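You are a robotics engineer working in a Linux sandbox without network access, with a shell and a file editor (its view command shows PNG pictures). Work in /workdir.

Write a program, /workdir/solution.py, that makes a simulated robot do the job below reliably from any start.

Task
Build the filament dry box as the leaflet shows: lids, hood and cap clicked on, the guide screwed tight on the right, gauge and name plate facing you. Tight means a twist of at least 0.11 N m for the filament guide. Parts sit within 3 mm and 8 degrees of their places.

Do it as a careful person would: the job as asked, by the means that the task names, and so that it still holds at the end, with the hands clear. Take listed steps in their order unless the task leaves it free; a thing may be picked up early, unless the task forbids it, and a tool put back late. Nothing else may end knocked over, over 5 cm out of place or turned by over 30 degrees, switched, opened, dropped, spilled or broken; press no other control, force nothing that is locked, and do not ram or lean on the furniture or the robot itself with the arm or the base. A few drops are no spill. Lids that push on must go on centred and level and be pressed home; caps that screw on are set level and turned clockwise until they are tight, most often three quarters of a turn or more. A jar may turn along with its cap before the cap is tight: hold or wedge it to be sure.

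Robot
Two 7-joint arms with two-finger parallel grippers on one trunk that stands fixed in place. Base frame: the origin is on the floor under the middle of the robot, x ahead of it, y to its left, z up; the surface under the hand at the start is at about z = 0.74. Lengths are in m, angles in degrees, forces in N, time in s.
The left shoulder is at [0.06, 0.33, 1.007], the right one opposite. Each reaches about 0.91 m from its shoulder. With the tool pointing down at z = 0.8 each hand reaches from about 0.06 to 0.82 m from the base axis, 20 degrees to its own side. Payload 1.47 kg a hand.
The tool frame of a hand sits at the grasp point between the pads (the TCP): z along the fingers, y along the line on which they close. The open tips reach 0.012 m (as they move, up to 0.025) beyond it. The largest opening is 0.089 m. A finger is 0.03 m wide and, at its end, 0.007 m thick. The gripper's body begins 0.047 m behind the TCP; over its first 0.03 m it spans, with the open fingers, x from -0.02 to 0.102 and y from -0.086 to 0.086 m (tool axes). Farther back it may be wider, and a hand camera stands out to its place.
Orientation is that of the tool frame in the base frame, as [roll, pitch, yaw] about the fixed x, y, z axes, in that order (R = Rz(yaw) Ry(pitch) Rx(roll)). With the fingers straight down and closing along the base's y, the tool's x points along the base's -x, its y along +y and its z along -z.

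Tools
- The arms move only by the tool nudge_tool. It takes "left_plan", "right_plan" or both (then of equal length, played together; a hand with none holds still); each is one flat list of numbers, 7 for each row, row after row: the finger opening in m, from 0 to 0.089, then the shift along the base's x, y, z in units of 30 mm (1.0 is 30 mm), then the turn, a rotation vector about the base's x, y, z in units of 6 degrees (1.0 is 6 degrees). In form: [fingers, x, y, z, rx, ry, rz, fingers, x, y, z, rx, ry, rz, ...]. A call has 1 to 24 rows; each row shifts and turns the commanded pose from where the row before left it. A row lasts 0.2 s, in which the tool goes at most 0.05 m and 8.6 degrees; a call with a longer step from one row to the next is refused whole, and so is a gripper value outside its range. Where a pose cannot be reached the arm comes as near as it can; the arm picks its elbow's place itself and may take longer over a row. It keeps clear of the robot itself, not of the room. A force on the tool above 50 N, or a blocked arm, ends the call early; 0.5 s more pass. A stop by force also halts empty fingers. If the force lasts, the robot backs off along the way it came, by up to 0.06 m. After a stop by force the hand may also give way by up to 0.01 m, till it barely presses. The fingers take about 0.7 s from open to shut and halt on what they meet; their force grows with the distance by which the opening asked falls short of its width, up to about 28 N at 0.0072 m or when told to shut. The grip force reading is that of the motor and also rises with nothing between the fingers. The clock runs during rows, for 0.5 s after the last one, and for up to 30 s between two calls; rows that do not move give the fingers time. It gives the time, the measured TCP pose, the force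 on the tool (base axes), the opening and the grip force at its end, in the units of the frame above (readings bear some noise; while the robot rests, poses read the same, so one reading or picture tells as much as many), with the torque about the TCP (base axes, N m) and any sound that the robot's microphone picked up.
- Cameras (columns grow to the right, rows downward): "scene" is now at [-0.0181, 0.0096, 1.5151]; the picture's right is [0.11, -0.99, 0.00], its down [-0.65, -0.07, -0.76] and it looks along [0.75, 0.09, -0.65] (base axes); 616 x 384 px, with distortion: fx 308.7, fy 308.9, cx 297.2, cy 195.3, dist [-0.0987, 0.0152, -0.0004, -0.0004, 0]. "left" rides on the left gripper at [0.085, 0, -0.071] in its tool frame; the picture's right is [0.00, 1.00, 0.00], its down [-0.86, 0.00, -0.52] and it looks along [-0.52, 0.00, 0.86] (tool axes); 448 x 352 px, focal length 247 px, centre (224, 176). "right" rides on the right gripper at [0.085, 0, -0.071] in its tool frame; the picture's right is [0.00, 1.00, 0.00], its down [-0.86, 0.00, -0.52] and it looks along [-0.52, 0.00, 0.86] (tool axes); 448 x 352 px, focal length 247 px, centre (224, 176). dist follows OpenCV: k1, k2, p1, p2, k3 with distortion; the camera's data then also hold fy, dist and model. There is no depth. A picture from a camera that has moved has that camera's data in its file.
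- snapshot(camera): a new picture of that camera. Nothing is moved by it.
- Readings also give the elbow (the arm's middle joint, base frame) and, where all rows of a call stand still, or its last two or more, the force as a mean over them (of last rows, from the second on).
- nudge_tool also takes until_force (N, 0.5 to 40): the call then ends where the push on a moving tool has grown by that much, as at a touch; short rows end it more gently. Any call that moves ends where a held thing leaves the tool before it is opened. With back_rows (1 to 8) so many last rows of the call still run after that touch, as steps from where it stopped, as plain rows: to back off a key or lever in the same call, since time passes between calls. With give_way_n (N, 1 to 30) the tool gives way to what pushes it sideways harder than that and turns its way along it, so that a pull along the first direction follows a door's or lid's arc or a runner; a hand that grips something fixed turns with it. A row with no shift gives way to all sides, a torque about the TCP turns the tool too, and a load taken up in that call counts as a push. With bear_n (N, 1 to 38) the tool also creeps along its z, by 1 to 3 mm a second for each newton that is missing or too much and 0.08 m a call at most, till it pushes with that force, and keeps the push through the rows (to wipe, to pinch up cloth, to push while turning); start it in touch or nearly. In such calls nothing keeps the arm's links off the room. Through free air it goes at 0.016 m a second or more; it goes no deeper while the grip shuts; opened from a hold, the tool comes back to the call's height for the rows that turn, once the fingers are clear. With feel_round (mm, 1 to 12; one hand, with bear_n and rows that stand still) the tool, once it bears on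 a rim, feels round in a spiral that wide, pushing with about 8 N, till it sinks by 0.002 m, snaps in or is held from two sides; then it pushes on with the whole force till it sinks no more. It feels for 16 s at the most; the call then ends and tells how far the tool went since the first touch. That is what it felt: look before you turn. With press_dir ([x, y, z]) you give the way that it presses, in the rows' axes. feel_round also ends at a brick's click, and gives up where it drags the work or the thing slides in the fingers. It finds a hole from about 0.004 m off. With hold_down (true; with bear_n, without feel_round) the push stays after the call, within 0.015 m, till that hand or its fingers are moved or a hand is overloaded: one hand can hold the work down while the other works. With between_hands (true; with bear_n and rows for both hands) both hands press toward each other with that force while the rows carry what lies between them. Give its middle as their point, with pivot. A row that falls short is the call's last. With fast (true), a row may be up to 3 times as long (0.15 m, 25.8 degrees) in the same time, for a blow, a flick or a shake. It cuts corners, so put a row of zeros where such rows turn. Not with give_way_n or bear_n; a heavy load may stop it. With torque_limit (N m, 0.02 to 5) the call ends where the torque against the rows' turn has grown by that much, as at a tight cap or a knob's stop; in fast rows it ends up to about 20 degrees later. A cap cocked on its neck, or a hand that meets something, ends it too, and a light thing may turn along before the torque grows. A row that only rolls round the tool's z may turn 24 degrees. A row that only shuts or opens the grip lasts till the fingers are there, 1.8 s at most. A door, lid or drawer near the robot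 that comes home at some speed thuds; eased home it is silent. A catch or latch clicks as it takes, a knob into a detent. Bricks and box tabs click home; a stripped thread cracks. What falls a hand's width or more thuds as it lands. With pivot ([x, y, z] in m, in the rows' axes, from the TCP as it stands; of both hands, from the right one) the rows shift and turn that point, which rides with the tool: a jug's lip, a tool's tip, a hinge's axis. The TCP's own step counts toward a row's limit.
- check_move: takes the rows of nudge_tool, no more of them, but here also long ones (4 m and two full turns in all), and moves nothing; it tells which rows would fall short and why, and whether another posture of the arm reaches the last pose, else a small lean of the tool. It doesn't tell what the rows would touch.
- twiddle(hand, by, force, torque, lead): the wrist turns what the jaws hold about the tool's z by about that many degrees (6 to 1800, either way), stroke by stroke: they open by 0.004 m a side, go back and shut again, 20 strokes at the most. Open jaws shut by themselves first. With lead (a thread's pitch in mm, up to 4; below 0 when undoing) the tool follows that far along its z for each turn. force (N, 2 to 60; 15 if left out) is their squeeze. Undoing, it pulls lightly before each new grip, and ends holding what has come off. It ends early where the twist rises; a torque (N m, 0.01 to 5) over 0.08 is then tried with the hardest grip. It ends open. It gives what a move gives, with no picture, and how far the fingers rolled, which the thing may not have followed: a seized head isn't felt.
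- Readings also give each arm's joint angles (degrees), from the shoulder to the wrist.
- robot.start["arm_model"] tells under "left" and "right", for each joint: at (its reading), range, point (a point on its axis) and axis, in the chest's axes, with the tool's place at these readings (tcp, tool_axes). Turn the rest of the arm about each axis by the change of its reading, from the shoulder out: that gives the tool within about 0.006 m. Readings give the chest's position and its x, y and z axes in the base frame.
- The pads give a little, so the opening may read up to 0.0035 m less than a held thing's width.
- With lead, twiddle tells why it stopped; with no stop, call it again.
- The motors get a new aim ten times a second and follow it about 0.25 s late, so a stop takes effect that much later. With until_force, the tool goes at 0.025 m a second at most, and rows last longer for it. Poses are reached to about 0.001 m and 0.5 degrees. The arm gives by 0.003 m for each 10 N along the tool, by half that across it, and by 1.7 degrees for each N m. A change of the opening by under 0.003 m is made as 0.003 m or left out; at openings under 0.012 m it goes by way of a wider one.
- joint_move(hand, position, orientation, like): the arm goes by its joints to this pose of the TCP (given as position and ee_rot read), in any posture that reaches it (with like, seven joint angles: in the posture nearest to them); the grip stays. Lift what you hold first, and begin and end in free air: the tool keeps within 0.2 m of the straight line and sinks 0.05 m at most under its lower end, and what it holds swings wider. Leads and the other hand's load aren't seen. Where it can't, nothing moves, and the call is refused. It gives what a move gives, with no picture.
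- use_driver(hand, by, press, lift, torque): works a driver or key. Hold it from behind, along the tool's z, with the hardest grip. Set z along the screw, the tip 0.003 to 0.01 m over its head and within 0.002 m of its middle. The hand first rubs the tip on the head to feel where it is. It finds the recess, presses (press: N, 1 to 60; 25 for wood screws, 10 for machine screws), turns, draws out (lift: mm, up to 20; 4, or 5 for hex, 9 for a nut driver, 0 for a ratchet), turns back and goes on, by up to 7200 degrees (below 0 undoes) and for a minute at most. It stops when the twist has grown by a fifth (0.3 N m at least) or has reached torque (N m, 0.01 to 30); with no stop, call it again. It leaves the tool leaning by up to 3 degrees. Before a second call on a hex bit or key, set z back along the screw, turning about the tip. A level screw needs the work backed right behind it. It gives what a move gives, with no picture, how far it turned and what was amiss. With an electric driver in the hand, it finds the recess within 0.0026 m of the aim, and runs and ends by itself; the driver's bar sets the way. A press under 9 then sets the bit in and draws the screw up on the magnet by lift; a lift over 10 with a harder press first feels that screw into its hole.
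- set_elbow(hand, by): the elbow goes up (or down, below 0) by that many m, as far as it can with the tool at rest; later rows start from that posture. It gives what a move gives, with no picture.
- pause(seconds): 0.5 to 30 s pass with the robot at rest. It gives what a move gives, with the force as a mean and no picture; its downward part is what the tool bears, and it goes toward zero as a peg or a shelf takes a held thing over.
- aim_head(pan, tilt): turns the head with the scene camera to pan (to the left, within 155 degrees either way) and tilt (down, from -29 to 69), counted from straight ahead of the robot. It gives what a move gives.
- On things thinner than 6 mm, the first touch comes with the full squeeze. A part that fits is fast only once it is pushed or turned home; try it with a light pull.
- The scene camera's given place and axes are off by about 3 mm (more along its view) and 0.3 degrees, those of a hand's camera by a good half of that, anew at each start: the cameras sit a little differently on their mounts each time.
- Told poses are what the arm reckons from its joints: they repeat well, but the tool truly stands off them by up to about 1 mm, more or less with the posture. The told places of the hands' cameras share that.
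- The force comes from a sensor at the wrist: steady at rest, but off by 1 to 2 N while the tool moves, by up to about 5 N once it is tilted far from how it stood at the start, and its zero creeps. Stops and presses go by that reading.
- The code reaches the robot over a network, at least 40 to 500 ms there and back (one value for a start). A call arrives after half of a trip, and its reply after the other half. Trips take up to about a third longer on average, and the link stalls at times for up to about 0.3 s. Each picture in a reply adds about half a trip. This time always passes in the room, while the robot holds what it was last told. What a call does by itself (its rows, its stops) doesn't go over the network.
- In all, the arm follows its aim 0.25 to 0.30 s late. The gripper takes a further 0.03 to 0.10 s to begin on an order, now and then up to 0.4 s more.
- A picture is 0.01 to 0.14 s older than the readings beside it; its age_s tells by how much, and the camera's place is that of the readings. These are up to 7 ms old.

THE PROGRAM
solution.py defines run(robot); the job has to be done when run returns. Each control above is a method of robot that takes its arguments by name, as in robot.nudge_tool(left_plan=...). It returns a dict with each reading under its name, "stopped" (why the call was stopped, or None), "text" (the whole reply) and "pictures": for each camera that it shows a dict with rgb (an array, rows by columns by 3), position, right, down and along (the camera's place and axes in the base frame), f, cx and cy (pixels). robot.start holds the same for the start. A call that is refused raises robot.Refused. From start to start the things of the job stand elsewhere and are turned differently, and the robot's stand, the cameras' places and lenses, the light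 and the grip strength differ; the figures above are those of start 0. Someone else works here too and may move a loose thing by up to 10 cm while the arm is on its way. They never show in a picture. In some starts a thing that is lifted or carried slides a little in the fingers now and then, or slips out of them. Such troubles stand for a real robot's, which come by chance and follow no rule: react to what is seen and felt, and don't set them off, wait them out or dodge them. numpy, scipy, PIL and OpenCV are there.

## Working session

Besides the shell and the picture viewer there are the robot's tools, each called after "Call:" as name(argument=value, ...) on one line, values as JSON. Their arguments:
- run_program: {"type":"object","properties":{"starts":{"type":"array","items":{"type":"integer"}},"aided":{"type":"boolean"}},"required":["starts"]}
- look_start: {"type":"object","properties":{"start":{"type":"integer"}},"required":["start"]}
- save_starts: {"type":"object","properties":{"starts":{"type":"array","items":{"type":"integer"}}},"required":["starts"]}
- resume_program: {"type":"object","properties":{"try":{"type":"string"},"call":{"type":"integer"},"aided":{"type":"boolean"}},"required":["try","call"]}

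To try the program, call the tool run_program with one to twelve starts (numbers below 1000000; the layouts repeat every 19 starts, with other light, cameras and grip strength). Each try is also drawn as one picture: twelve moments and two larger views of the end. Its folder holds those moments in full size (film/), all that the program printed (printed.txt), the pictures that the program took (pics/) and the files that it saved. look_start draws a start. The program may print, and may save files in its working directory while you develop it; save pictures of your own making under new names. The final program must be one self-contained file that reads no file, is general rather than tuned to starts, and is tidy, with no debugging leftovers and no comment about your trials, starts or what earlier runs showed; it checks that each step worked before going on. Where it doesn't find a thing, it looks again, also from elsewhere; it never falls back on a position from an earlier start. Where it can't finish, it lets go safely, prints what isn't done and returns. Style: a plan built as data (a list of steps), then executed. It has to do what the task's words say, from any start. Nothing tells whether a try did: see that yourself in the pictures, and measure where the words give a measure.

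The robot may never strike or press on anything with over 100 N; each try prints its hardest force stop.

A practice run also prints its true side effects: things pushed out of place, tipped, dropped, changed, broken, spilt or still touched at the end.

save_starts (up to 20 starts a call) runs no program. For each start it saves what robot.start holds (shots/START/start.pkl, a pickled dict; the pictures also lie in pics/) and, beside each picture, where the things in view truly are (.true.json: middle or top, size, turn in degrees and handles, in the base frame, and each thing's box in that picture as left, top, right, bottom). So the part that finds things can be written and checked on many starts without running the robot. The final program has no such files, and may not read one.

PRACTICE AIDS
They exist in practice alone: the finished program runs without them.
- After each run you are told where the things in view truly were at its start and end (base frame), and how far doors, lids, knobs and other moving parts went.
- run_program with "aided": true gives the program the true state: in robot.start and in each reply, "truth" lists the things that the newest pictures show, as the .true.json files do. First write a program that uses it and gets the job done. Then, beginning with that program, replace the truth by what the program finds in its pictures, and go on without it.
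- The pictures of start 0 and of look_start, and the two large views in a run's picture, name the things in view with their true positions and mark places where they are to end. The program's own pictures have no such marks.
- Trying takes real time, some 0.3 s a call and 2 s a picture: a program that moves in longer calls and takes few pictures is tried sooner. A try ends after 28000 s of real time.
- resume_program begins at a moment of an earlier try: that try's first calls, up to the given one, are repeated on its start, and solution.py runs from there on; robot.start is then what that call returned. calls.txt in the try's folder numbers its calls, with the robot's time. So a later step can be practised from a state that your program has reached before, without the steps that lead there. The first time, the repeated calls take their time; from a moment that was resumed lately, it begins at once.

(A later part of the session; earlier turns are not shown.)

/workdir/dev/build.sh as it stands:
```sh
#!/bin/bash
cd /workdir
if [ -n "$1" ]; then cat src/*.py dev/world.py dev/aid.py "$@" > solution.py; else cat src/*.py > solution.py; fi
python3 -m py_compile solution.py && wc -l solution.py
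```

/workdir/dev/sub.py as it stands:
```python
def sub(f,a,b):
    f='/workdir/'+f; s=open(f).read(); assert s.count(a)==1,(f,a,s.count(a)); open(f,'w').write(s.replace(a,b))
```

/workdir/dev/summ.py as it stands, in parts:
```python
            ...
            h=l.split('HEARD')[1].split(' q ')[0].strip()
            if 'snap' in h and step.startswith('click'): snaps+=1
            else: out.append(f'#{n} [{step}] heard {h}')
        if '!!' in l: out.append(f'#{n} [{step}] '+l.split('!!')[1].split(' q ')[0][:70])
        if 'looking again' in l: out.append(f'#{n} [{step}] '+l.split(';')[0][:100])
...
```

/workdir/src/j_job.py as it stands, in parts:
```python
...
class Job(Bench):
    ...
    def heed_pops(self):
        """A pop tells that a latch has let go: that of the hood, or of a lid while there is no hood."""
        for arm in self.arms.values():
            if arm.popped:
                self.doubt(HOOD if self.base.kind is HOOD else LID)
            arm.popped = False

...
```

```bash
cd /workdir; grep -E "F \[|did not|^==" runs/037_start101/log.txt | sed -E 's/ q \[.*//; s/ +/ /g' | awk '/==|did/ || /g 0.0 /' | grep -v pause | cut -c1-130 | awk 'NR>9'
```

```text
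 #1095 nudge l t2167 p [ 658.3 -123.1 968.9] F [0.4, 0.2, 14.8] M [-0.07, 0.08, -0.05] g 0.0 22.1 
 #1096 nudge l t2168 p [ 658. -122.4 968.8] F [1.1, -1.4, 17.5] M [-0.13, 0.05, -0.04] g 0.0 22.2 
 #1097 nudge l t2170 p [ 657.5 -121.7 968.5] F [1.5, -2.3, 19.7] M [-0.16, 0.06, -0.05] g 0.0 22.6 
 #1098 nudge l t2171 p [ 657.3 -121.4 968.5] F [2.0, -3.6, 22.8] M [-0.23, 0.03, -0.05] g 0.0 22.6 
 #1099 nudge l t2173 p [ 657.3 -121.2 968.4] F [2.5, -5.9, 26.0] M [-0.23, 0.02, -0.04] g 0.0 22.5 
 #1100 nudge l t2175 p [ 657.7 -122.1 968.2] F [0.9, 0.0, 1.6] M [-0.11, 0.06, -0.06] g 0.0 21.9 !!stopped in row 4 (left hand): t
 #1101 nudge l t2176 p [ 657.7 -122.1 968.2] F [0.6, 0.3, 2.3] M [-0.1, 0.07, -0.06] g 0.0 21.9 
 #1102 nudge l t2178 p [ 634.7 -98.6 1024.2] F [0.4, 0.3, 0.5] M [-0.06, 0.07, -0.04] g 0.0 22.6 
== click cap 1103 2179.2 cpu 1
 #1106 nudge l t2183 p [ 637.1 -101.5 1028.7] F [0.2, 0.7, 0.7] M [-0.1, 0.06, -0.05] g 0.0 22.8 
 #1107 nudge l t2185 p [ 658. -122.1 975.6] F [0.2, 0.6, 0.6] M [-0.09, 0.06, -0.05] g 0.0 22.6 
 #1108 nudge l t2186 p [ 659.3 -124.5 973.1] F [0.4, 0.3, 0.6] M [-0.07, 0.09, -0.04] g 0.0 22.6 
 #1109 nudge l t2188 p [ 659.6 -123.7 971.8] F [0.2, 0.4, 0.6] M [-0.08, 0.06, -0.03] g 0.0 23.0 
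 #1111 nudge l t2190 p [ 659.3 -123.5 968.4] F [0.3, 0.5, 1.1] M [-0.07, 0.09, -0.04] g 0.0 21.4 STOP 
 #1113 nudge l t2193 p [ 659.5 -123.7 968.3] F [-0.7, 1.2, 4.1] M [-0.08, 0.08, -0.04] g 0.0 21.9 
 #1114 nudge l t2194 p [ 659.3 -123.5 968.1] F [0.1, 0.4, 7.2] M [-0.08, 0.08, -0.04] g 0.0 22.6 
 #1115 nudge l t2196 p [ 659.1 -123.3 968.1] F [1.5, -0.8, 10.5] M [-0.12, 0.04, -0.05] g 0.0 22.2 
 #1116 nudge l t2197 p [ 659.1 -123.4 968. ] F [-0.4, 1.3, 14.3] M [-0.05, 0.1, -0.05] g 0.0 21.7 
 #1117 nudge l t2199 p [ 658.8 -123. 967.9] F [2.2, -2.4, 17.2] M [-0.15, 0.01, -0.04] g 0.0 21.8 
 #1118 nudge l t2200 p [ 658.8 -122.9 967.8] F [1.8, -2.9, 20.0] M [-0.18, 0.02, -0.04] g 0.0 21.9 
 #1119 nudge l t2202 p [ 658.6 -122.7 967.7] F [2.8, -5.0, 23.1] M [-0.25, 0.02, -0.04] g 0.0 21.9 
 #1120 nudge l t2203 p [ 658.5 -122.5 967.6] F [2.1, -5.4, 26.4] M [-0.26, 0.01, -0.02] g 0.0 22.4 
 #1121 nudge l t2205 p [ 659.1 -122.5 968.2] F [0.5, 0.4, 1.5] M [-0.12, 0.07, -0.06] g 0.0 22.8 !!stopped in row 4 (left hand): t
 #1122 nudge l t2208 p [ 657.6 -121.2 967.9] F [-0.9, 1.1, 2.9] M [-0.05, 0.09, -0.03] g 0.0 22.0 STOP 
 #1123 nudge l t2210 p [ 634.7 -98.2 1023.3] F [0.2, 0.4, 0.2] M [-0.07, 0.04, -0.04] g 0.0 22.7 
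```

```bash
cd /workdir; grep HEARD runs/037_start101/log.txt | sed -E 's/ p \[.*!!/ /; s/ q \[.*//' | cut -c1-260; sed -i "s/            if 'snap' in h and step.startswith('click'): snaps+=1/            snaps+='snap' in h\n            if h=='snap' and step.startswith('click'): pass/; s/if '!!' in l: out/if '!!' in l and not step.startswith('click'): out/" dev/summ.py; python3 - <<'E'
exec(open('/workdir/dev/sub.py').read())
sub('src/j_job.py','''            if arm.popped:
''','''            if arm.popped:
                print("a latch popped; pressing again")
''')
E
N=3 python3 dev/summ.py 030_start101; dev/build.sh dev/none.py
```

```text
   #1100 nudge l t2175 stopped in row 4 (left hand): the arm was blocked; the commanded pose is now the measured one HEARD snap
030_start101 L6 calls 632 t 1094 snaps 5
     #628 [click cap] heard snap, pop
2139 solution.py
```

Call:
run_program(starts=[114,122,123,128,129,130,132,115,116,117,124,131], aided=true)

```text
start 114: the program ran to its end; ended at 1418 s after 691 calls; force stops 0; side effects: none; picture: runs/038_start114/film.png
truly, at the start (base frame, m): spool roller middle [0.478, 0.131, 0.763], turned -95.0 degrees; spool roller middle [0.473, 0.061, 0.763], turned -95.0 degrees; silica gel pot middle [0.621, 0.263, 0.76], turned 141.0 degrees; silica gel pot middle [0.621, 0.355, 0.76], turned 167.0 degrees; silica gel pot middle [0.776, -0.012, 0.76], turned 50.0 degrees; humidity gauge middle [0.479, -0.017, 0.756], turned 158.0 degrees; name plate middle [0.471, -0.158, 0.752], turned 4.0 degrees; sample spool middle [0.73, 0.197, 0.806], turned -74.0 degrees; gel pot lid middle [0.514, 0.253, 0.745], turned -49.0 degrees; gel pot lid middle [0.514, 0.312, 0.745], turned -88.0 degrees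; gel pot lid middle [0.484, 0.386, 0.745], turned -168.0 degrees; clear hood middle [0.72, -0.271, 0.789], turned 43.0 degrees; filament guide middle [0.47, -0.269, 0.755], turned -162.0 degrees; dust cap middle [0.521, -0.264, 0.748], turned -90.0 degrees; roller holder middle [0.476, 0.097, 0.751], turned -95.0 degrees; spool holder middle [0.73, 0.197, 0.753], turned -74.0 degrees
truly, at the end (base frame, m): spool roller middle [0.66, 0.034, 0.767], turned -91.0 degrees; silica gel pot middle [0.68, -0.078, 0.77], turned 110.0 degrees; silica gel pot middle [0.638, 0.076, 0.77], turned 136.0 degrees; humidity gauge middle [0.632, -0.076, 0.766], turned -90.0 degrees; name plate middle [0.593, 0.0, 0.762], turned -91.0 degrees; sample spool middle [0.66, -0.001, 0.827], turned -91.0 degrees; gel pot lid middle [0.682, 0.076, 0.79], turned -80.0 degrees; gel pot lid middle [0.68, -0.078, 0.79], turned -134.0 degrees; gel pot lid middle [0.638, 0.076, 0.79], turned 147.0 degrees; clear hood middle [0.659, -0.001, 0.836], turned -91.0 degrees; filament guide middle [0.658, -0.073, 0.917], turned -132.0 degrees; dust cap middle [0.658, -0.073, 0.932], turned -75.0 degrees
LEFT 0

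start 122: the program ran to its end; ended at 1042 s after 417 calls; force stops 0; side effects: none; picture: runs/038_start122/film.png
truly, at the start (base frame, m): spool roller middle [0.487, 0.139, 0.763], turned -83.0 degrees; spool roller middle [0.495, 0.07, 0.763], turned -83.0 degrees; silica gel pot middle [0.609, 0.344, 0.76], turned 105.0 degrees; silica gel pot middle [0.501, 0.409, 0.76], turned -175.0 degrees; humidity gauge middle [0.443, -0.008, 0.756], turned 153.0 degrees; name plate middle [0.471, -0.06, 0.752], turned 138.0 degrees; sample spool middle [0.685, 0.348, 0.806], turned -89.0 degrees; gel pot lid middle [0.5, 0.278, 0.745], turned -33.0 degrees; gel pot lid middle [0.556, 0.363, 0.745], turned -169.0 degrees; gel pot lid middle [0.6, 0.484, 0.745], turned 34.0 degrees; clear hood middle [0.71, -0.179, 0.789], turned 180.0 degrees; filament guide middle [0.493, -0.119, 0.755], turned -67.0 degrees; dust cap middle [0.519, -0.206, 0.748], turned -107.0 degrees; roller holder middle [0.491, 0.105, 0.751], turned -83.0 degrees; dry box foot middle [0.65, 0.1, 0.756], turned -90.0 degrees
truly, at the end (base frame, m): spool roller middle [0.661, 0.134, 0.767], turned -90.0 degrees; spool roller middle [0.661, 0.066, 0.767], turned -90.0 degrees; silica gel pot middle [0.682, 0.177, 0.77], turned 89.0 degrees; silica gel pot middle [0.682, 0.023, 0.77], turned 140.0 degrees; silica gel pot middle [0.639, 0.177, 0.77], turned 107.0 degrees; humidity gauge middle [0.443, -0.008, 0.756], turned 153.0 degrees; name plate middle [0.471, -0.06, 0.752], turned 138.0 degrees; sample spool middle [0.5, 0.505, 0.8], turned -89.0 degrees; gel pot lid middle [0.682, 0.177, 0.79], turned -48.0 degrees; gel pot lid middle [0.682, 0.023, 0.791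], turned 158.0 degrees; gel pot lid middle [0.6, 0.484, 0.745], turned 34.0 degrees; clear hood middle [0.71, -0.179, 0.789], turned 180.0 degrees; filament guide middle [0.493, -0.119, 0.755], turned -67.0 degrees; dust cap middle [0.519, -0.206, 0.748], turned -107.0 degrees
LEFT 14

start 123: the program ran to its end; ended at 1646 s after 829 calls; force stops 0; side effects: none; picture: runs/038_start123/film.png
truly, at the start (base frame, m): spool roller middle [0.486, 0.006, 0.763], turned -87.0 degrees; spool roller middle [0.49, -0.064, 0.763], turned -87.0 degrees; silica gel pot middle [0.6, -0.127, 0.76], turned 174.0 degrees; silica gel pot middle [0.537, 0.157, 0.76], turned -5.0 degrees; humidity gauge middle [0.497, -0.126, 0.756], turned 38.0 degrees; name plate middle [0.558, -0.196, 0.752], turned -10.0 degrees; sample spool middle [0.657, 0.248, 0.806], turned -89.0 degrees; gel pot lid middle [0.471, 0.175, 0.745], turned -141.0 degrees; gel pot lid middle [0.547, 0.308, 0.745], turned 88.0 degrees; gel pot lid middle [0.598, 0.469, 0.745], turned -71.0 degrees; clear hood middle [0.73, -0.185, 0.789], turned 92.0 degrees; filament guide middle [0.559, -0.277, 0.755], turned -101.0 degrees; dust cap middle [0.66, -0.346, 0.748], turned -36.0 degrees; roller holder middle [0.488, -0.029, 0.751], turned -87.0 degrees; spool holder middle [0.657, 0.248, 0.753], turned -89.0 degrees; dry box foot middle [0.65, 0.05, 0.756], turned -90.0 degrees
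truly, at the end (base frame, m): spool roller middle [0.659, 0.083, 0.767], turned -91.0 degrees; spool roller middle [0.658, 0.015, 0.767], turned -91.0 degrees; silica gel pot middle [0.678, -0.028, 0.77], turned 143.0 degrees; silica gel pot middle [0.638, 0.126, 0.77], turned 80.0 degrees; humidity gauge middle [0.631, -0.025, 0.766], turned -91.0 degrees; name plate middle [0.592, 0.05, 0.762], turned -91.0 degrees; sample spool middle [0.658, 0.049, 0.827], turned -91.0 degrees; gel pot lid middle [0.681, 0.125, 0.79], turned -143.0 degrees; gel pot lid middle [0.678, -0.028, 0.79], turned 56.0 degrees; gel pot lid middle [0.638, 0.126, 0.79], turned -133.0 degrees; clear hood middle [0.658, 0.049, 0.836], turned -91.0 degrees; filament guide middle [0.657, -0.023, 0.917], turned -108.0 degrees; dust cap middle [0.657, -0.023, 0.932], turned -6.0 degrees
LEFT 0

start 128: the program ran to its end; ended at 1106 s after 645 calls; force stops 0; side effects: none; picture: runs/038_start128/film.png
truly, at the start (base frame, m): spool roller middle [0.546, 0.096, 0.763], turned -99.0 degrees; spool roller middle [0.536, 0.027, 0.763], turned -99.0 degrees; silica gel pot middle [0.706, 0.228, 0.76], turned 69.0 degrees; silica gel pot middle [0.559, 0.351, 0.76], turned -63.0 degrees; silica gel pot middle [0.864, 0.138, 0.76], turned 148.0 degrees; humidity gauge middle [0.478, -0.099, 0.756], turned -81.0 degrees; name plate middle [0.572, -0.041, 0.752], turned 138.0 degrees; sample spool middle [0.797, 0.243, 0.806], turned -103.0 degrees; gel pot lid middle [0.6, 0.245, 0.745], turned -81.0 degrees; gel pot lid middle [0.524, 0.229, 0.745], turned 103.0 degrees; gel pot lid middle [0.508, 0.406, 0.745], turned -175.0 degrees; clear hood middle [0.761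, -0.227, 0.789], turned -27.0 degrees; filament guide middle [0.568, -0.231, 0.755], turned 25.0 degrees; dust cap middle [0.521, -0.282, 0.748], turned -77.0 degrees; roller holder middle [0.541, 0.062, 0.751], turned -99.0 degrees; dry box foot middle [0.7, 0.05, 0.756], turned -90.0 degrees
truly, at the end (base frame, m): spool roller middle [0.708, 0.084, 0.767], turned -91.0 degrees; spool roller middle [0.708, 0.015, 0.767], turned -91.0 degrees; silica gel pot middle [0.687, 0.126, 0.77], turned -80.0 degrees; silica gel pot middle [0.729, -0.028, 0.77], turned 104.0 degrees; humidity gauge middle [0.681, -0.026, 0.766], turned -91.0 degrees; name plate middle [0.643, 0.05, 0.762], turned -90.0 degrees; sample spool middle [0.708, 0.049, 0.827], turned -91.0 degrees; gel pot lid middle [0.73, 0.126, 0.79], turned -81.0 degrees; gel pot lid middle [0.729, -0.028, 0.79], turned 73.0 degrees; gel pot lid middle [0.687, 0.126, 0.79], turned 152.0 degrees; clear hood middle [0.708, 0.049, 0.836], turned -91.0 degrees; filament guide middle [0.708, -0.023, 0.917], turned 40.0 degrees; dust cap middle [0.708, -0.023, 0.932], turned -46.0 degrees
LEFT 0

start 129: the program ran to its end; ended at 2244 s after 1136 calls; force stops 0; side effects: none; picture: runs/038_start129/film.png
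truly, at the start (base frame, m): spool roller middle [0.525, -0.145, 0.763], turned -93.0 degrees; spool roller middle [0.521, -0.215, 0.763], turned -93.0 degrees; silica gel pot middle [0.814, 0.253, 0.76], turned -34.0 degrees; silica gel pot middle [0.585, 0.131, 0.76], turned -74.0 degrees; silica gel pot middle [0.687, 0.281, 0.76], turned -176.0 degrees; humidity gauge middle [0.593, -0.229, 0.756], turned -104.0 degrees; name plate middle [0.55, -0.284, 0.752], turned -117.0 degrees; sample spool middle [0.826, 0.093, 0.806], turned -61.0 degrees; gel pot lid middle [0.558, 0.073, 0.745], turned -20.0 degrees; gel pot lid middle [0.674, 0.102, 0.745], turned -45.0 degrees; gel pot lid middle [0.551, 0.189, 0.745], turned -89.0 degrees; clear hood middle [0.76, -0.362, 0.789], turned -68.0 degrees; filament guide middle [0.551, -0.342, 0.755], turned -26.0 degrees; dust cap middle [0.713, -0.572, 0.748], turned 15.0 degrees; roller holder middle [0.523, -0.179, 0.751], turned -93.0 degrees
truly, at the end (base frame, m): spool roller middle [0.709, -0.067, 0.767], turned -91.0 degrees; spool roller middle [0.707, -0.136, 0.767], turned -91.0 degrees; silica gel pot middle [0.727, -0.178, 0.77], turned -65.0 degrees; silica gel pot middle [0.731, -0.024, 0.77], turned -90.0 degrees; silica gel pot middle [0.687, -0.024, 0.77], turned 157.0 degrees; humidity gauge middle [0.68, -0.175, 0.766], turned -91.0 degrees; name plate middle [0.642, -0.099, 0.762], turned -92.0 degrees; sample spool middle [0.708, -0.101, 0.827], turned -91.0 degrees; gel pot lid middle [0.727, -0.178, 0.79], turned -52.0 degrees; gel pot lid middle [0.731, -0.024, 0.79], turned -60.0 degrees; gel pot lid middle [0.687, -0.024, 0.79], turned -105.0 degrees; clear hood middle [0.708, -0.101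, 0.836], turned -91.0 degrees; filament guide middle [0.706, -0.173, 0.917], turned -13.0 degrees; dust cap middle [0.655, -0.547, 0.749], turned -60.0 degrees
LEFT 2

start 130: the program ran to its end; ended at 1242 s after 657 calls; force stops 0; side effects: none; picture: runs/038_start130/film.png
truly, at the start (base frame, m): spool roller middle [0.622, 0.118, 0.763], turned -95.0 degrees; spool roller middle [0.617, 0.048, 0.763], turned -95.0 degrees; silica gel pot middle [0.638, -0.023, 0.76], turned -104.0 degrees; silica gel pot middle [0.576, 0.374, 0.76], turned -8.0 degrees; silica gel pot middle [0.723, 0.473, 0.76], turned 18.0 degrees; humidity gauge middle [0.564, -0.035, 0.756], turned -55.0 degrees; name plate middle [0.631, -0.105, 0.752], turned -10.0 degrees; sample spool middle [0.841, 0.287, 0.806], turned -59.0 degrees; gel pot lid middle [0.637, 0.2, 0.745], turned 133.0 degrees; gel pot lid middle [0.577, 0.202, 0.745], turned 46.0 degrees; gel pot lid middle [0.579, 0.437, 0.745], turned -16.0 degrees; clear hood middle [0.801, -0.266, 0.789], turned -1.0 degrees; filament guide middle [0.626, -0.229, 0.755], turned -58.0 degrees; dust cap middle [0.577, -0.266, 0.748], turned 147.0 degrees; roller holder middle [0.619, 0.084, 0.751], turned -95.0 degrees
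truly, at the end (base frame, m): spool roller middle [0.761, 0.084, 0.767], turned -90.0 degrees; spool roller middle [0.76, 0.015, 0.767], turned -90.0 degrees; silica gel pot middle [0.781, -0.028, 0.77], turned -39.0 degrees; silica gel pot middle [0.738, 0.126, 0.77], turned -12.0 degrees; humidity gauge middle [0.734, -0.025, 0.766], turned -90.0 degrees; name plate middle [0.694, 0.049, 0.762], turned -90.0 degrees; sample spool middle [0.761, 0.049, 0.827], turned -90.0 degrees; gel pot lid middle [0.782, 0.126, 0.79], turned 132.0 degrees; gel pot lid middle [0.781, -0.028, 0.79], turned 15.0 degrees; gel pot lid middle [0.738, 0.126, 0.79], turned -48.0 degrees; clear hood middle [0.76, 0.049, 0.836], turned -90.0 degrees; filament guide middle [0.759, -0.023, 0.917], turned -44.0 degrees; dust cap middle [0.759, -0.023, 0.932], turned 162.0 degrees
LEFT 0

start 132: the program ran to its end; ended at 1888 s after 1063 calls; force stops 0; side effects: none; picture: runs/038_start132/film.png
truly, at the start (base frame, m): spool roller middle [0.603, 0.101, 0.763], turned -91.0 degrees; spool roller middle [0.602, 0.031, 0.763], turned -91.0 degrees; silica gel pot middle [0.655, 0.386, 0.76], turned 57.0 degrees; silica gel pot middle [0.712, 0.519, 0.76], turned 14.0 degrees; silica gel pot middle [0.848, 0.4, 0.76], turned -18.0 degrees; humidity gauge middle [0.553, -0.094, 0.756], turned 44.0 degrees; name plate middle [0.566, -0.169, 0.752], turned -14.0 degrees; sample spool middle [0.707, 0.256, 0.806], turned -112.0 degrees; gel pot lid middle [0.602, 0.182, 0.745], turned 26.0 degrees; gel pot lid middle [0.559, 0.243, 0.745], turned 77.0 degrees; gel pot lid middle [0.622, 0.311, 0.745], turned -44.0 degrees; clear hood middle [0.792, -0.271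, 0.789], turned 46.0 degrees; filament guide middle [0.616, -0.255, 0.755], turned -93.0 degrees; dust cap middle [0.606, -0.316, 0.748], turned 119.0 degrees; roller holder middle [0.603, 0.067, 0.751], turned -91.0 degrees; spool holder middle [0.707, 0.256, 0.753], turned -112.0 degrees
truly, at the end (base frame, m): spool roller middle [0.759, 0.082, 0.767], turned -91.0 degrees; spool roller middle [0.758, 0.013, 0.767], turned -91.0 degrees; silica gel pot middle [0.779, -0.031, 0.77], turned -5.0 degrees; silica gel pot middle [0.738, 0.125, 0.77], turned -17.0 degrees; silica gel pot middle [0.782, 0.124, 0.77], turned -34.0 degrees; humidity gauge middle [0.732, -0.027, 0.766], turned -91.0 degrees; name plate middle [0.693, 0.049, 0.762], turned -91.0 degrees; sample spool middle [0.758, 0.047, 0.827], turned -91.0 degrees; gel pot lid middle [0.782, 0.124, 0.79], turned 25.0 degrees; gel pot lid middle [0.779, -0.031, 0.79], turned 45.0 degrees; gel pot lid middle [0.738, 0.125, 0.79], turned -90.0 degrees; clear hood middle [0.759, 0.047, 0.836], turned -91.0 degrees; filament guide middle [0.757, -0.025, 0.917], turned -79.0 degrees; dust cap middle [0.581, -0.35, 0.748], turned 61.0 degrees
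LEFT 2

start 115: the program ran to its end; ended at 1421 s after 795 calls; force stops 0; side effects: none; picture: runs/038_start115/film.png
truly, at the start (base frame, m): spool roller middle [0.669, -0.003, 0.763], turned -87.0 degrees; spool roller middle [0.673, -0.073, 0.763], turned -87.0 degrees; silica gel pot middle [0.609, 0.086, 0.76], turned -112.0 degrees; silica gel pot middle [0.617, 0.255, 0.76], turned -105.0 degrees; silica gel pot middle [0.773, 0.286, 0.76], turned -153.0 degrees; humidity gauge middle [0.634, -0.16, 0.756], turned 59.0 degrees; name plate middle [0.746, -0.262, 0.752], turned 160.0 degrees; sample spool middle [0.768, 0.134, 0.806], turned -110.0 degrees; gel pot lid middle [0.596, 0.031, 0.745], turned 177.0 degrees; gel pot lid middle [0.69, 0.097, 0.745], turned -176.0 degrees; gel pot lid middle [0.62, 0.144, 0.745], turned 84.0 degrees; clear hood middle [0.857, -0.373, 0.826], turned -97.0 degrees; filament guide middle [0.666, -0.244, 0.755], turned 90.0 degrees; dust cap middle [0.647, -0.289, 0.748], turned -105.0 degrees; spool holder middle [0.768, 0.134, 0.753], turned -110.0 degrees; roller holder middle [0.671, -0.037, 0.751], turned -87.0 degrees
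truly, at the end (base frame, m): spool roller middle [0.809, -0.135, 0.767], turned -90.0 degrees; spool roller middle [0.81, -0.066, 0.767], turned -90.0 degrees; silica gel pot middle [0.832, -0.024, 0.77], turned -129.0 degrees; silica gel pot middle [0.787, -0.024, 0.77], turned -135.0 degrees; silica gel pot middle [0.831, -0.178, 0.77], turned -176.0 degrees; humidity gauge middle [0.783, -0.175, 0.766], turned -90.0 degrees; name plate middle [0.744, -0.101, 0.762], turned -90.0 degrees; sample spool middle [0.81, -0.101, 0.827], turned -90.0 degrees; gel pot lid middle [0.831, -0.178, 0.79], turned 170.0 degrees; gel pot lid middle [0.832, -0.024, 0.79], turned 168.0 degrees; gel pot lid middle [0.787, -0.024, 0.79], turned 70.0 degrees; clear hood middle [0.809, -0.101, 0.836], turned -90.0 degrees; filament guide middle [0.809, -0.173, 0.917], turned 89.0 degrees; dust cap middle [0.809, -0.173, 0.932], turned -76.0 degrees
LEFT 0

start 116: the program ran to its end; ended at 1242 s after 701 calls; force stops 0; side effects: none; picture: runs/038_start116/film.png
truly, at the start (base frame, m): spool roller middle [0.568, 0.117, 0.763], turned -111.0 degrees; spool roller middle [0.542, 0.052, 0.763], turned -111.0 degrees; silica gel pot middle [0.659, -0.101, 0.76], turned 151.0 degrees; silica gel pot middle [0.623, 0.506, 0.76], turned 158.0 degrees; silica gel pot middle [0.714, 0.365, 0.76], turned -105.0 degrees; humidity gauge middle [0.59, -0.031, 0.756], turned 99.0 degrees; name plate middle [0.477, -0.073, 0.752], turned 125.0 degrees; sample spool middle [0.843, 0.171, 0.806], turned -55.0 degrees; gel pot lid middle [0.684, 0.23, 0.745], turned 137.0 degrees; gel pot lid middle [0.617, 0.289, 0.745], turned -41.0 degrees; gel pot lid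 middle [0.539, 0.265, 0.745], turned 110.0 degrees; clear hood middle [0.677, -0.268, 0.789], turned -64.0 degrees; filament guide middle [0.514, -0.26, 0.755], turned 11.0 degrees; dust cap middle [0.516, -0.33, 0.748], turned 35.0 degrees; roller holder middle [0.555, 0.085, 0.751], turned -111.0 degrees; dry box foot middle [0.7, 0.05, 0.756], turned -90.0 degrees
truly, at the end (base frame, m): spool roller middle [0.708, 0.083, 0.767], turned -91.0 degrees; spool roller middle [0.707, 0.014, 0.767], turned -91.0 degrees; silica gel pot middle [0.728, -0.029, 0.77], turned 150.0 degrees; silica gel pot middle [0.687, 0.126, 0.77], turned 126.0 degrees; humidity gauge middle [0.68, -0.026, 0.766], turned -91.0 degrees; name plate middle [0.641, 0.049, 0.762], turned -91.0 degrees; sample spool middle [0.708, 0.048, 0.827], turned -91.0 degrees; gel pot lid middle [0.731, 0.125, 0.79], turned 133.0 degrees; gel pot lid middle [0.728, -0.029, 0.79], turned -72.0 degrees; gel pot lid middle [0.687, 0.126, 0.79], turned 108.0 degrees; clear hood middle [0.707, 0.049, 0.836], turned -91.0 degrees; filament guide middle [0.706, -0.023, 0.917], turned 41.0 degrees; dust cap middle [0.706, -0.023, 0.932], turned 65.0 degrees
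LEFT 0

start 117: the program ran to its end; ended at 2217 s after 1243 calls; force stops 0; side effects: none; picture: runs/038_start117/film.png
truly, at the start (base frame, m): spool roller middle [0.619, 0.083, 0.763], turned -96.0 degrees; spool roller middle [0.612, 0.013, 0.763], turned -96.0 degrees; silica gel pot middle [0.693, 0.389, 0.76], turned 37.0 degrees; silica gel pot middle [0.571, 0.263, 0.76], turned 90.0 degrees; silica gel pot middle [0.914, 0.306, 0.76], turned -177.0 degrees; humidity gauge middle [0.726, -0.101, 0.756], turned -1.0 degrees; name plate middle [0.549, -0.077, 0.752], turned -45.0 degrees; sample spool middle [0.741, 0.252, 0.806], turned -111.0 degrees; gel pot lid middle [0.6, 0.196, 0.745], turned 40.0 degrees; gel pot lid middle [0.655, 0.287, 0.745], turned 107.0 degrees; gel pot lid middle [0.601, 0.353, 0.745], turned -141.0 degrees; clear hood middle [0.762, -0.288, 0.789], turned -21.0 degrees; filament guide middle [0.603, -0.152, 0.755], turned -41.0 degrees; dust cap middle [0.559, -0.221, 0.748], turned 19.0 degrees; roller holder middle [0.615, 0.049, 0.751], turned -96.0 degrees
truly, at the end (base frame, m): silica gel pot middle [0.737, 0.125, 0.77], turned 36.0 degrees; silica gel pot middle [0.78, -0.03, 0.77], turned 60.0 degrees; humidity gauge middle [0.733, -0.027, 0.766], turned -90.0 degrees; name plate middle [0.693, 0.048, 0.762], turned -91.0 degrees; sample spool middle [0.759, 0.047, 0.827], turned 90.0 degrees; gel pot lid middle [0.782, 0.124, 0.79], turned 39.0 degrees; gel pot lid middle [0.78, -0.03, 0.79], turned 46.0 degrees; gel pot lid middle [0.737, 0.125, 0.79], turned -155.0 degrees; clear hood middle [0.759, 0.047, 0.836], turned -90.0 degrees; filament guide middle [0.758, -0.025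, 0.917], turned -25.0 degrees; dust cap middle [0.758, -0.025, 0.932], turned -87.0 degrees
LEFT 0

start 124: the program ran to its end; ended at 1280 s after 709 calls; force stops 0; side effects: none; picture: runs/038_start124/film.png
truly, at the start (base frame, m): spool roller middle [0.557, 0.01, 0.763], turned -84.0 degrees; spool roller middle [0.565, -0.06, 0.763], turned -84.0 degrees; silica gel pot middle [0.626, 0.396, 0.76], turned 157.0 degrees; silica gel pot middle [0.521, 0.2, 0.76], turned 170.0 degrees; silica gel pot middle [0.755, 0.176, 0.76], turned -165.0 degrees; humidity gauge middle [0.601, -0.175, 0.756], turned -96.0 degrees; name plate middle [0.523, -0.204, 0.752], turned -16.0 degrees; sample spool middle [0.839, 0.154, 0.806], turned -103.0 degrees; gel pot lid middle [0.53, 0.141, 0.745], turned -122.0 degrees; gel pot lid middle [0.722, 0.278, 0.745], turned -122.0 degrees; gel pot lid middle [0.56, 0.353, 0.745], turned -86.0 degrees; clear hood middle [0.771, -0.325, 0.789], turned 140.0 degrees; filament guide middle [0.594, -0.282, 0.755], turned -1.0 degrees; dust cap middle [0.572, -0.391, 0.748], turned 100.0 degrees; roller holder middle [0.561, -0.024, 0.751], turned -84.0 degrees; dry box foot middle [0.7, 0.0, 0.756], turned -90.0 degrees
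truly, at the end (base frame, m): spool roller middle [0.71, 0.033, 0.767], turned -90.0 degrees; spool roller middle [0.71, -0.035, 0.767], turned -90.0 degrees; silica gel pot middle [0.687, 0.076, 0.77], turned 127.0 degrees; silica gel pot middle [0.731, -0.078, 0.77], turned 138.0 degrees; silica gel pot middle [0.732, 0.076, 0.77], turned -164.0 degrees; humidity gauge middle [0.683, -0.076, 0.766], turned -91.0 degrees; name plate middle [0.643, -0.001, 0.762], turned -90.0 degrees; sample spool middle [0.71, -0.001, 0.827], turned -90.0 degrees; gel pot lid middle [0.731, -0.078, 0.79], turned -155.0 degrees; gel pot lid middle [0.732, 0.076, 0.79], turned -138.0 degrees; gel pot lid middle [0.687, 0.076, 0.79], turned -102.0 degrees; clear hood middle [0.71, -0.001, 0.836], turned -90.0 degrees; filament guide middle [0.71, -0.073, 0.917], turned 14.0 degrees; dust cap middle [0.71, -0.073, 0.932], turned 115.0 degrees
LEFT 0

start 131: the program ran to its end; ended at 1275 s after 755 calls; force stops 0; side effects: none; picture: runs/038_start131/film.png
truly, at the start (base frame, m): spool roller middle [0.552, 0.056, 0.763], turned -81.0 degrees; spool roller middle [0.564, -0.013, 0.763], turned -81.0 degrees; silica gel pot middle [0.857, 0.201, 0.76], turned 131.0 degrees; silica gel pot middle [0.535, 0.281, 0.76], turned 81.0 degrees; silica gel pot middle [0.506, 0.35, 0.76], turned 90.0 degrees; humidity gauge middle [0.559, -0.107, 0.756], turned -34.0 degrees; name plate middle [0.631, -0.149, 0.752], turned 68.0 degrees; sample spool middle [0.704, 0.25, 0.806], turned -81.0 degrees; gel pot lid middle [0.551, 0.157, 0.745], turned 77.0 degrees; gel pot lid middle [0.595, 0.215, 0.745], turned 98.0 degrees; gel pot lid middle [0.635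, 0.38, 0.745], turned -144.0 degrees; clear hood middle [0.806, -0.209, 0.826], turned -115.0 degrees; filament guide middle [0.557, -0.285, 0.755], turned 19.0 degrees; dust cap middle [0.599, -0.375, 0.748], turned 82.0 degrees; roller holder middle [0.558, 0.022, 0.751], turned -81.0 degrees; spool holder middle [0.704, 0.25, 0.753], turned -81.0 degrees
truly, at the end (base frame, m): spool roller middle [0.71, 0.083, 0.767], turned -90.0 degrees; spool roller middle [0.71, 0.015, 0.767], turned -90.0 degrees; silica gel pot middle [0.731, -0.028, 0.77], turned 49.0 degrees; silica gel pot middle [0.687, 0.126, 0.77], turned 77.0 degrees; humidity gauge middle [0.683, -0.026, 0.766], turned -90.0 degrees; name plate middle [0.644, 0.049, 0.762], turned -91.0 degrees; sample spool middle [0.71, 0.049, 0.827], turned -90.0 degrees; gel pot lid middle [0.731, -0.028, 0.79], turned 62.0 degrees; gel pot lid middle [0.732, 0.126, 0.79], turned 113.0 degrees; gel pot lid middle [0.687, 0.126, 0.79], turned -159.0 degrees; clear hood middle [0.709, 0.049, 0.836], turned -90.0 degrees; filament guide middle [0.709, -0.023, 0.917], turned 34.0 degrees; dust cap middle [0.709, -0.023, 0.932], turned 111.0 degrees
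LEFT 0
```

```bash
cd /workdir; N=12 python3 dev/summ.py 038 | cut -c1-220; cat dev/show.sh; wc -l src/*
```

```text
038_start114 L0 calls 691 t 1418 snaps 5
     ERR #322 locate hood moved [27.1 4.2 0. ] [-0. -0. -8.8] s0.09/0.84 L0.19 err [-71.4 48.8 -1.1] tilt 90/90 yaw -9.6 
     #322 [place hood] the hood is not where it was
038_start115 L1 calls 795 t 1421 snaps 5
     #322 [place spool] the spool slipped out
     #328 [place spool] heard thud
     ERR #354 found spool m0 [654.6 497.2 762. ] err [ 0.6 -0.8 0. ] tilt 0/180 yaw -35.0
     ERR #362 locate spool moved [0.2 0.1 0. ] [0. 0. 0.] s0.71/0.98 L0.69 err [ 0.8 -0.7 0. ] tilt 0/180 yaw -35.0 
     ERR #365 locate spool moved [0.2 0.1 0. ] [0. 0. 0.] s0.61/0.83 L0.63 err [ 1. -0.6 0. ] tilt 0/180 yaw -35.0 
     #392 [place hood] stopped in row 11 (right hand): the held thing left the tool; the comm
     #392 [place hood] the right arm was stopped in row 11 (right hand): the held thing left the tool
     ERR #420 found hood m0 [ 842.7 -279.2 826. ] err [ 4.7 -7.2 -10. ] tilt 6/0 yaw -1.7
     ERR #426 locate hood moved [-3.7 0.9 0. ] [0. 0. 4.] s0.37/0.83 L0.56 err [ 1. -6.3 -10. ] tilt 6/0 yaw 2.3 
     #426 [place hood] the hood is not where it was
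     ERR #455 found hood m0 [ 843.1 -279.5 826. ] err [ 5.1 -7.5 -10. ] tilt 6/0 yaw -2.3
     ERR #461 locate hood moved [-4.1 1.5 0. ] [0. 0. 5.] s0.39/0.82 L0.55 err [ 1. -6. -10.] tilt 6/0 yaw 2.7 
038_start116 L2 calls 701 t 1242 snaps 5
     #72 [place pot] the pot is not where it was
     ERR #98 found lid m0 [684.2 229.8 745.5] err [ 0.2 -0.2 0.5] tilt 0/180
     ERR #98 found lid m0 [616.7 289.2 745.5] err [-0.3 0.2 0.5] tilt 0/180
     ERR #98 found lid m0 [539.1 264.5 745.5] err [ 0.1 -0.5 0.5] tilt 0/180
     #99 examine pot
     [place cap] #655 down left 4.8
     [place cap] #665 down left 4.6
038_start117 L3 calls 1243 t 2217 snaps 5
     #72 [place pot] the pot is not where it was
     #101 examine pot
     [place cap] #688 down left 7.0
     [place cap] #698 down left 7.1
     [place cap] #708 down left 6.8
     [place cap] #719 down left 6.9
     #729 [place cap] the cap does not go into its place
     #760 examine cap
     [place cap] #795 down left 6.4
     [place cap] #805 down left 6.6
     [place cap] #815 down left 6.6
     [place cap] #825 down left 6.6
038_start122 L8 calls 417 t 1042 snaps 1
     #87 plan pot NONE cpu 19 [750.2 391.6 759.8]
     #111 [place pot] the foot is not where it was
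     ERR #139 found lid m0 [555.4 364. 745.5] err [-0.6 1. 0.5] tilt 0/180
     ERR #139 found lid m0 [498.7 278.1 745.5] err [-1.3 0.1 0.5] tilt 0/180
     ERR #139 found lid m0 [599.5 485.1 745.5] err [-0.5 1.1 0.5] tilt 0/180
     #158 plan pot NONE cpu 12 [750.2 391.6 759.8]
     #250 [place lid] the foot is not where it was
     ERR #280 found lid m0 [599.7 484.9 745.5] err [-0.3 0.9 0.5] tilt 0/180
     ERR #280 found lid m0 [681.2 22.3 792. ] err [-0.8 -0.7 1. ] tilt 0/167
     #280  [] UNSEATED pot MISSING pot
     #281 [place pot] no pot is to be seen
     ERR #308 found lid m0 [600. 484.8 745.5] err [-0. 0.8 0.5] tilt 0/180
038_start123 L9 calls 829 t 1646 snaps 5
     #101 [place pot] the foot is not where it was
     ERR #129 found lid m0 [546.1 306.9 745.5] err [-0.9 -1.1 0.5] tilt 0/180
     ERR #129 found lid m0 [596.7 466.7 745.5] err [-1.3 -2.3 0.5] tilt 0/180
     ERR #129 found lid m0 [471.3 173.5 745.5] err [ 0.3 -1.5 0.5] tilt 0/180
     #130 examine pot
     #166 plan pot NONE cpu 8 [718.2 277.9 759.8]
     #223 [place lid] the foot is not where it was
     ERR #253 found lid m0 [471.3 174.6 745.5] err [-0.7 -1.4 0.5] tilt 0/180
     ERR #253 found lid m0 [545.8 307.6 745.5] err [-1.2 -0.4 0.5] tilt 0/180
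     ERR #253 found lid m0 [596.1 467.4 745.5] err [-1.9 -1.6 0.5] tilt 0/180
     #254 examine lid
     [place gauge] #404 down left 7.6
038_start124 L10 calls 709 t 1280 snaps 5
     ERR #335 locate hood moved [2.4 4.4 0. ] [0. 0. 0.4] s0.68/0.84 L0.22 err [ 1.1 4.9 -0.6] tilt 90/90 yaw 1.1 
     ERR #338 locate hood moved [0.4 1.3 0. ] [-0. -0. -0.2] s0.60/0.60 L0.21 err [ 1.8 5. -0.6] tilt 90/90 yaw 0.9 
     ERR #347 locate hood moved [ -1.9 -13.3 0. ] [-0. -0. 1.8] s0.39/0.84 L0.59 err [-2.8 -7.5 -0.4] tilt 90/90 yaw 0.3 
     #347 [place hood] the hood is not where it was
     ERR #375 found roller rack m0 [ 669.2 -312. 751.5] err [ 108.2 -287. 0.5] tilt 0/0 yaw 85.3
     ERR #379 locate hood moved [-2.3 -7.6 0. ] [0. 0. 0.5] s0.51/0.55 L0.63 err [-2.8 -6.9 -0.6] tilt 90/90 yaw 0.5 
     ERR #382 locate hood moved [-0.7 1. 0. ] [ 0. 0. -0.5] s0.42/0.47 L0.43 err [-2.8 -6. -0.6] tilt 90/90 yaw -0.0 
038_start128 L14 calls 645 t 1106 snaps 5
038_start129 L15 calls 1136 t 2244 snaps 4
     ERR #317 locate hood moved [ 4.3 -3.2 0. ] [-0. 0. -0.3] s0.50/0.83 L0.65 err [ 4.9 -1.6 -0.6] tilt 90/90 yaw -0.6 
     ERR #320 locate hood moved [-0.1 -0.4 0. ] [ 0. 0. -0.3] s0.57/0.70 L0.50 err [ 4.7 -1.6 -0.6] tilt 90/90 yaw -0.9 
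     [place cap] #620 down left 7.4
     [place cap] #630 down left 6.8
     [place cap] #640 down left 6.8
     [place cap] #650 down left 6.8
     #660 [place cap] the cap does not go into its place
     #689 examine cap
     #707 [place cap] the cap is not where it was
     #738 examine cap
     [place cap] #775 down left 9.1
     [place cap] #785 down left 9.0
038_start130 L16 calls 657 t 1242 snaps 5
038_start131 L17 calls 755 t 1275 snaps 5
     #130 [place pot] the pot is not where it was
     #159 examine pot
038_start132 L18 calls 1063 t 1888 snaps 4
     #657 [place cap] the guide is not where it was
     #686 examine cap
     [place cap] #719 down left 5.9
     #730 [place cap] the guide is not where it was
     #761 examine cap
     #798 [place cap] the guide is not where it was
     #829 examine cap
     ERR #855 locate guide moved [-0.8 -3. 0. ] [0. 0. 0.] s0.51/0.33 L0.03 err [-3.8 -5. 0.3] tilt 0/0 
     #864 [place cap] the guide is not where it was
     #893 examine cap
     [place cap] #926 down left 6.9
     [place cap] #936 down left 6.6
show () 
{ 
    awk -v a=$2 -v b=$3 '{ if (match($0,/#[0-9]+/)) n=substr($0,RSTART+1,RLENGTH-1)+0; if (n>=a && n<=b) print }' runs/$1/log.txt | sed 's/  */ /g' | cut -c1-${W:-190}
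}
    91 src/a_geom.py
    78 src/b_kin.py
   157 src/c_shape.py
    45 src/d_models.py
   199 src/d_parts.py
   172 src/e_view.py
   268 src/e_work.py
   244 src/f_plan.py
   165 src/g_arm.py
   556 src/j_job.py
    25 src/k_main.py
  2000 total
```

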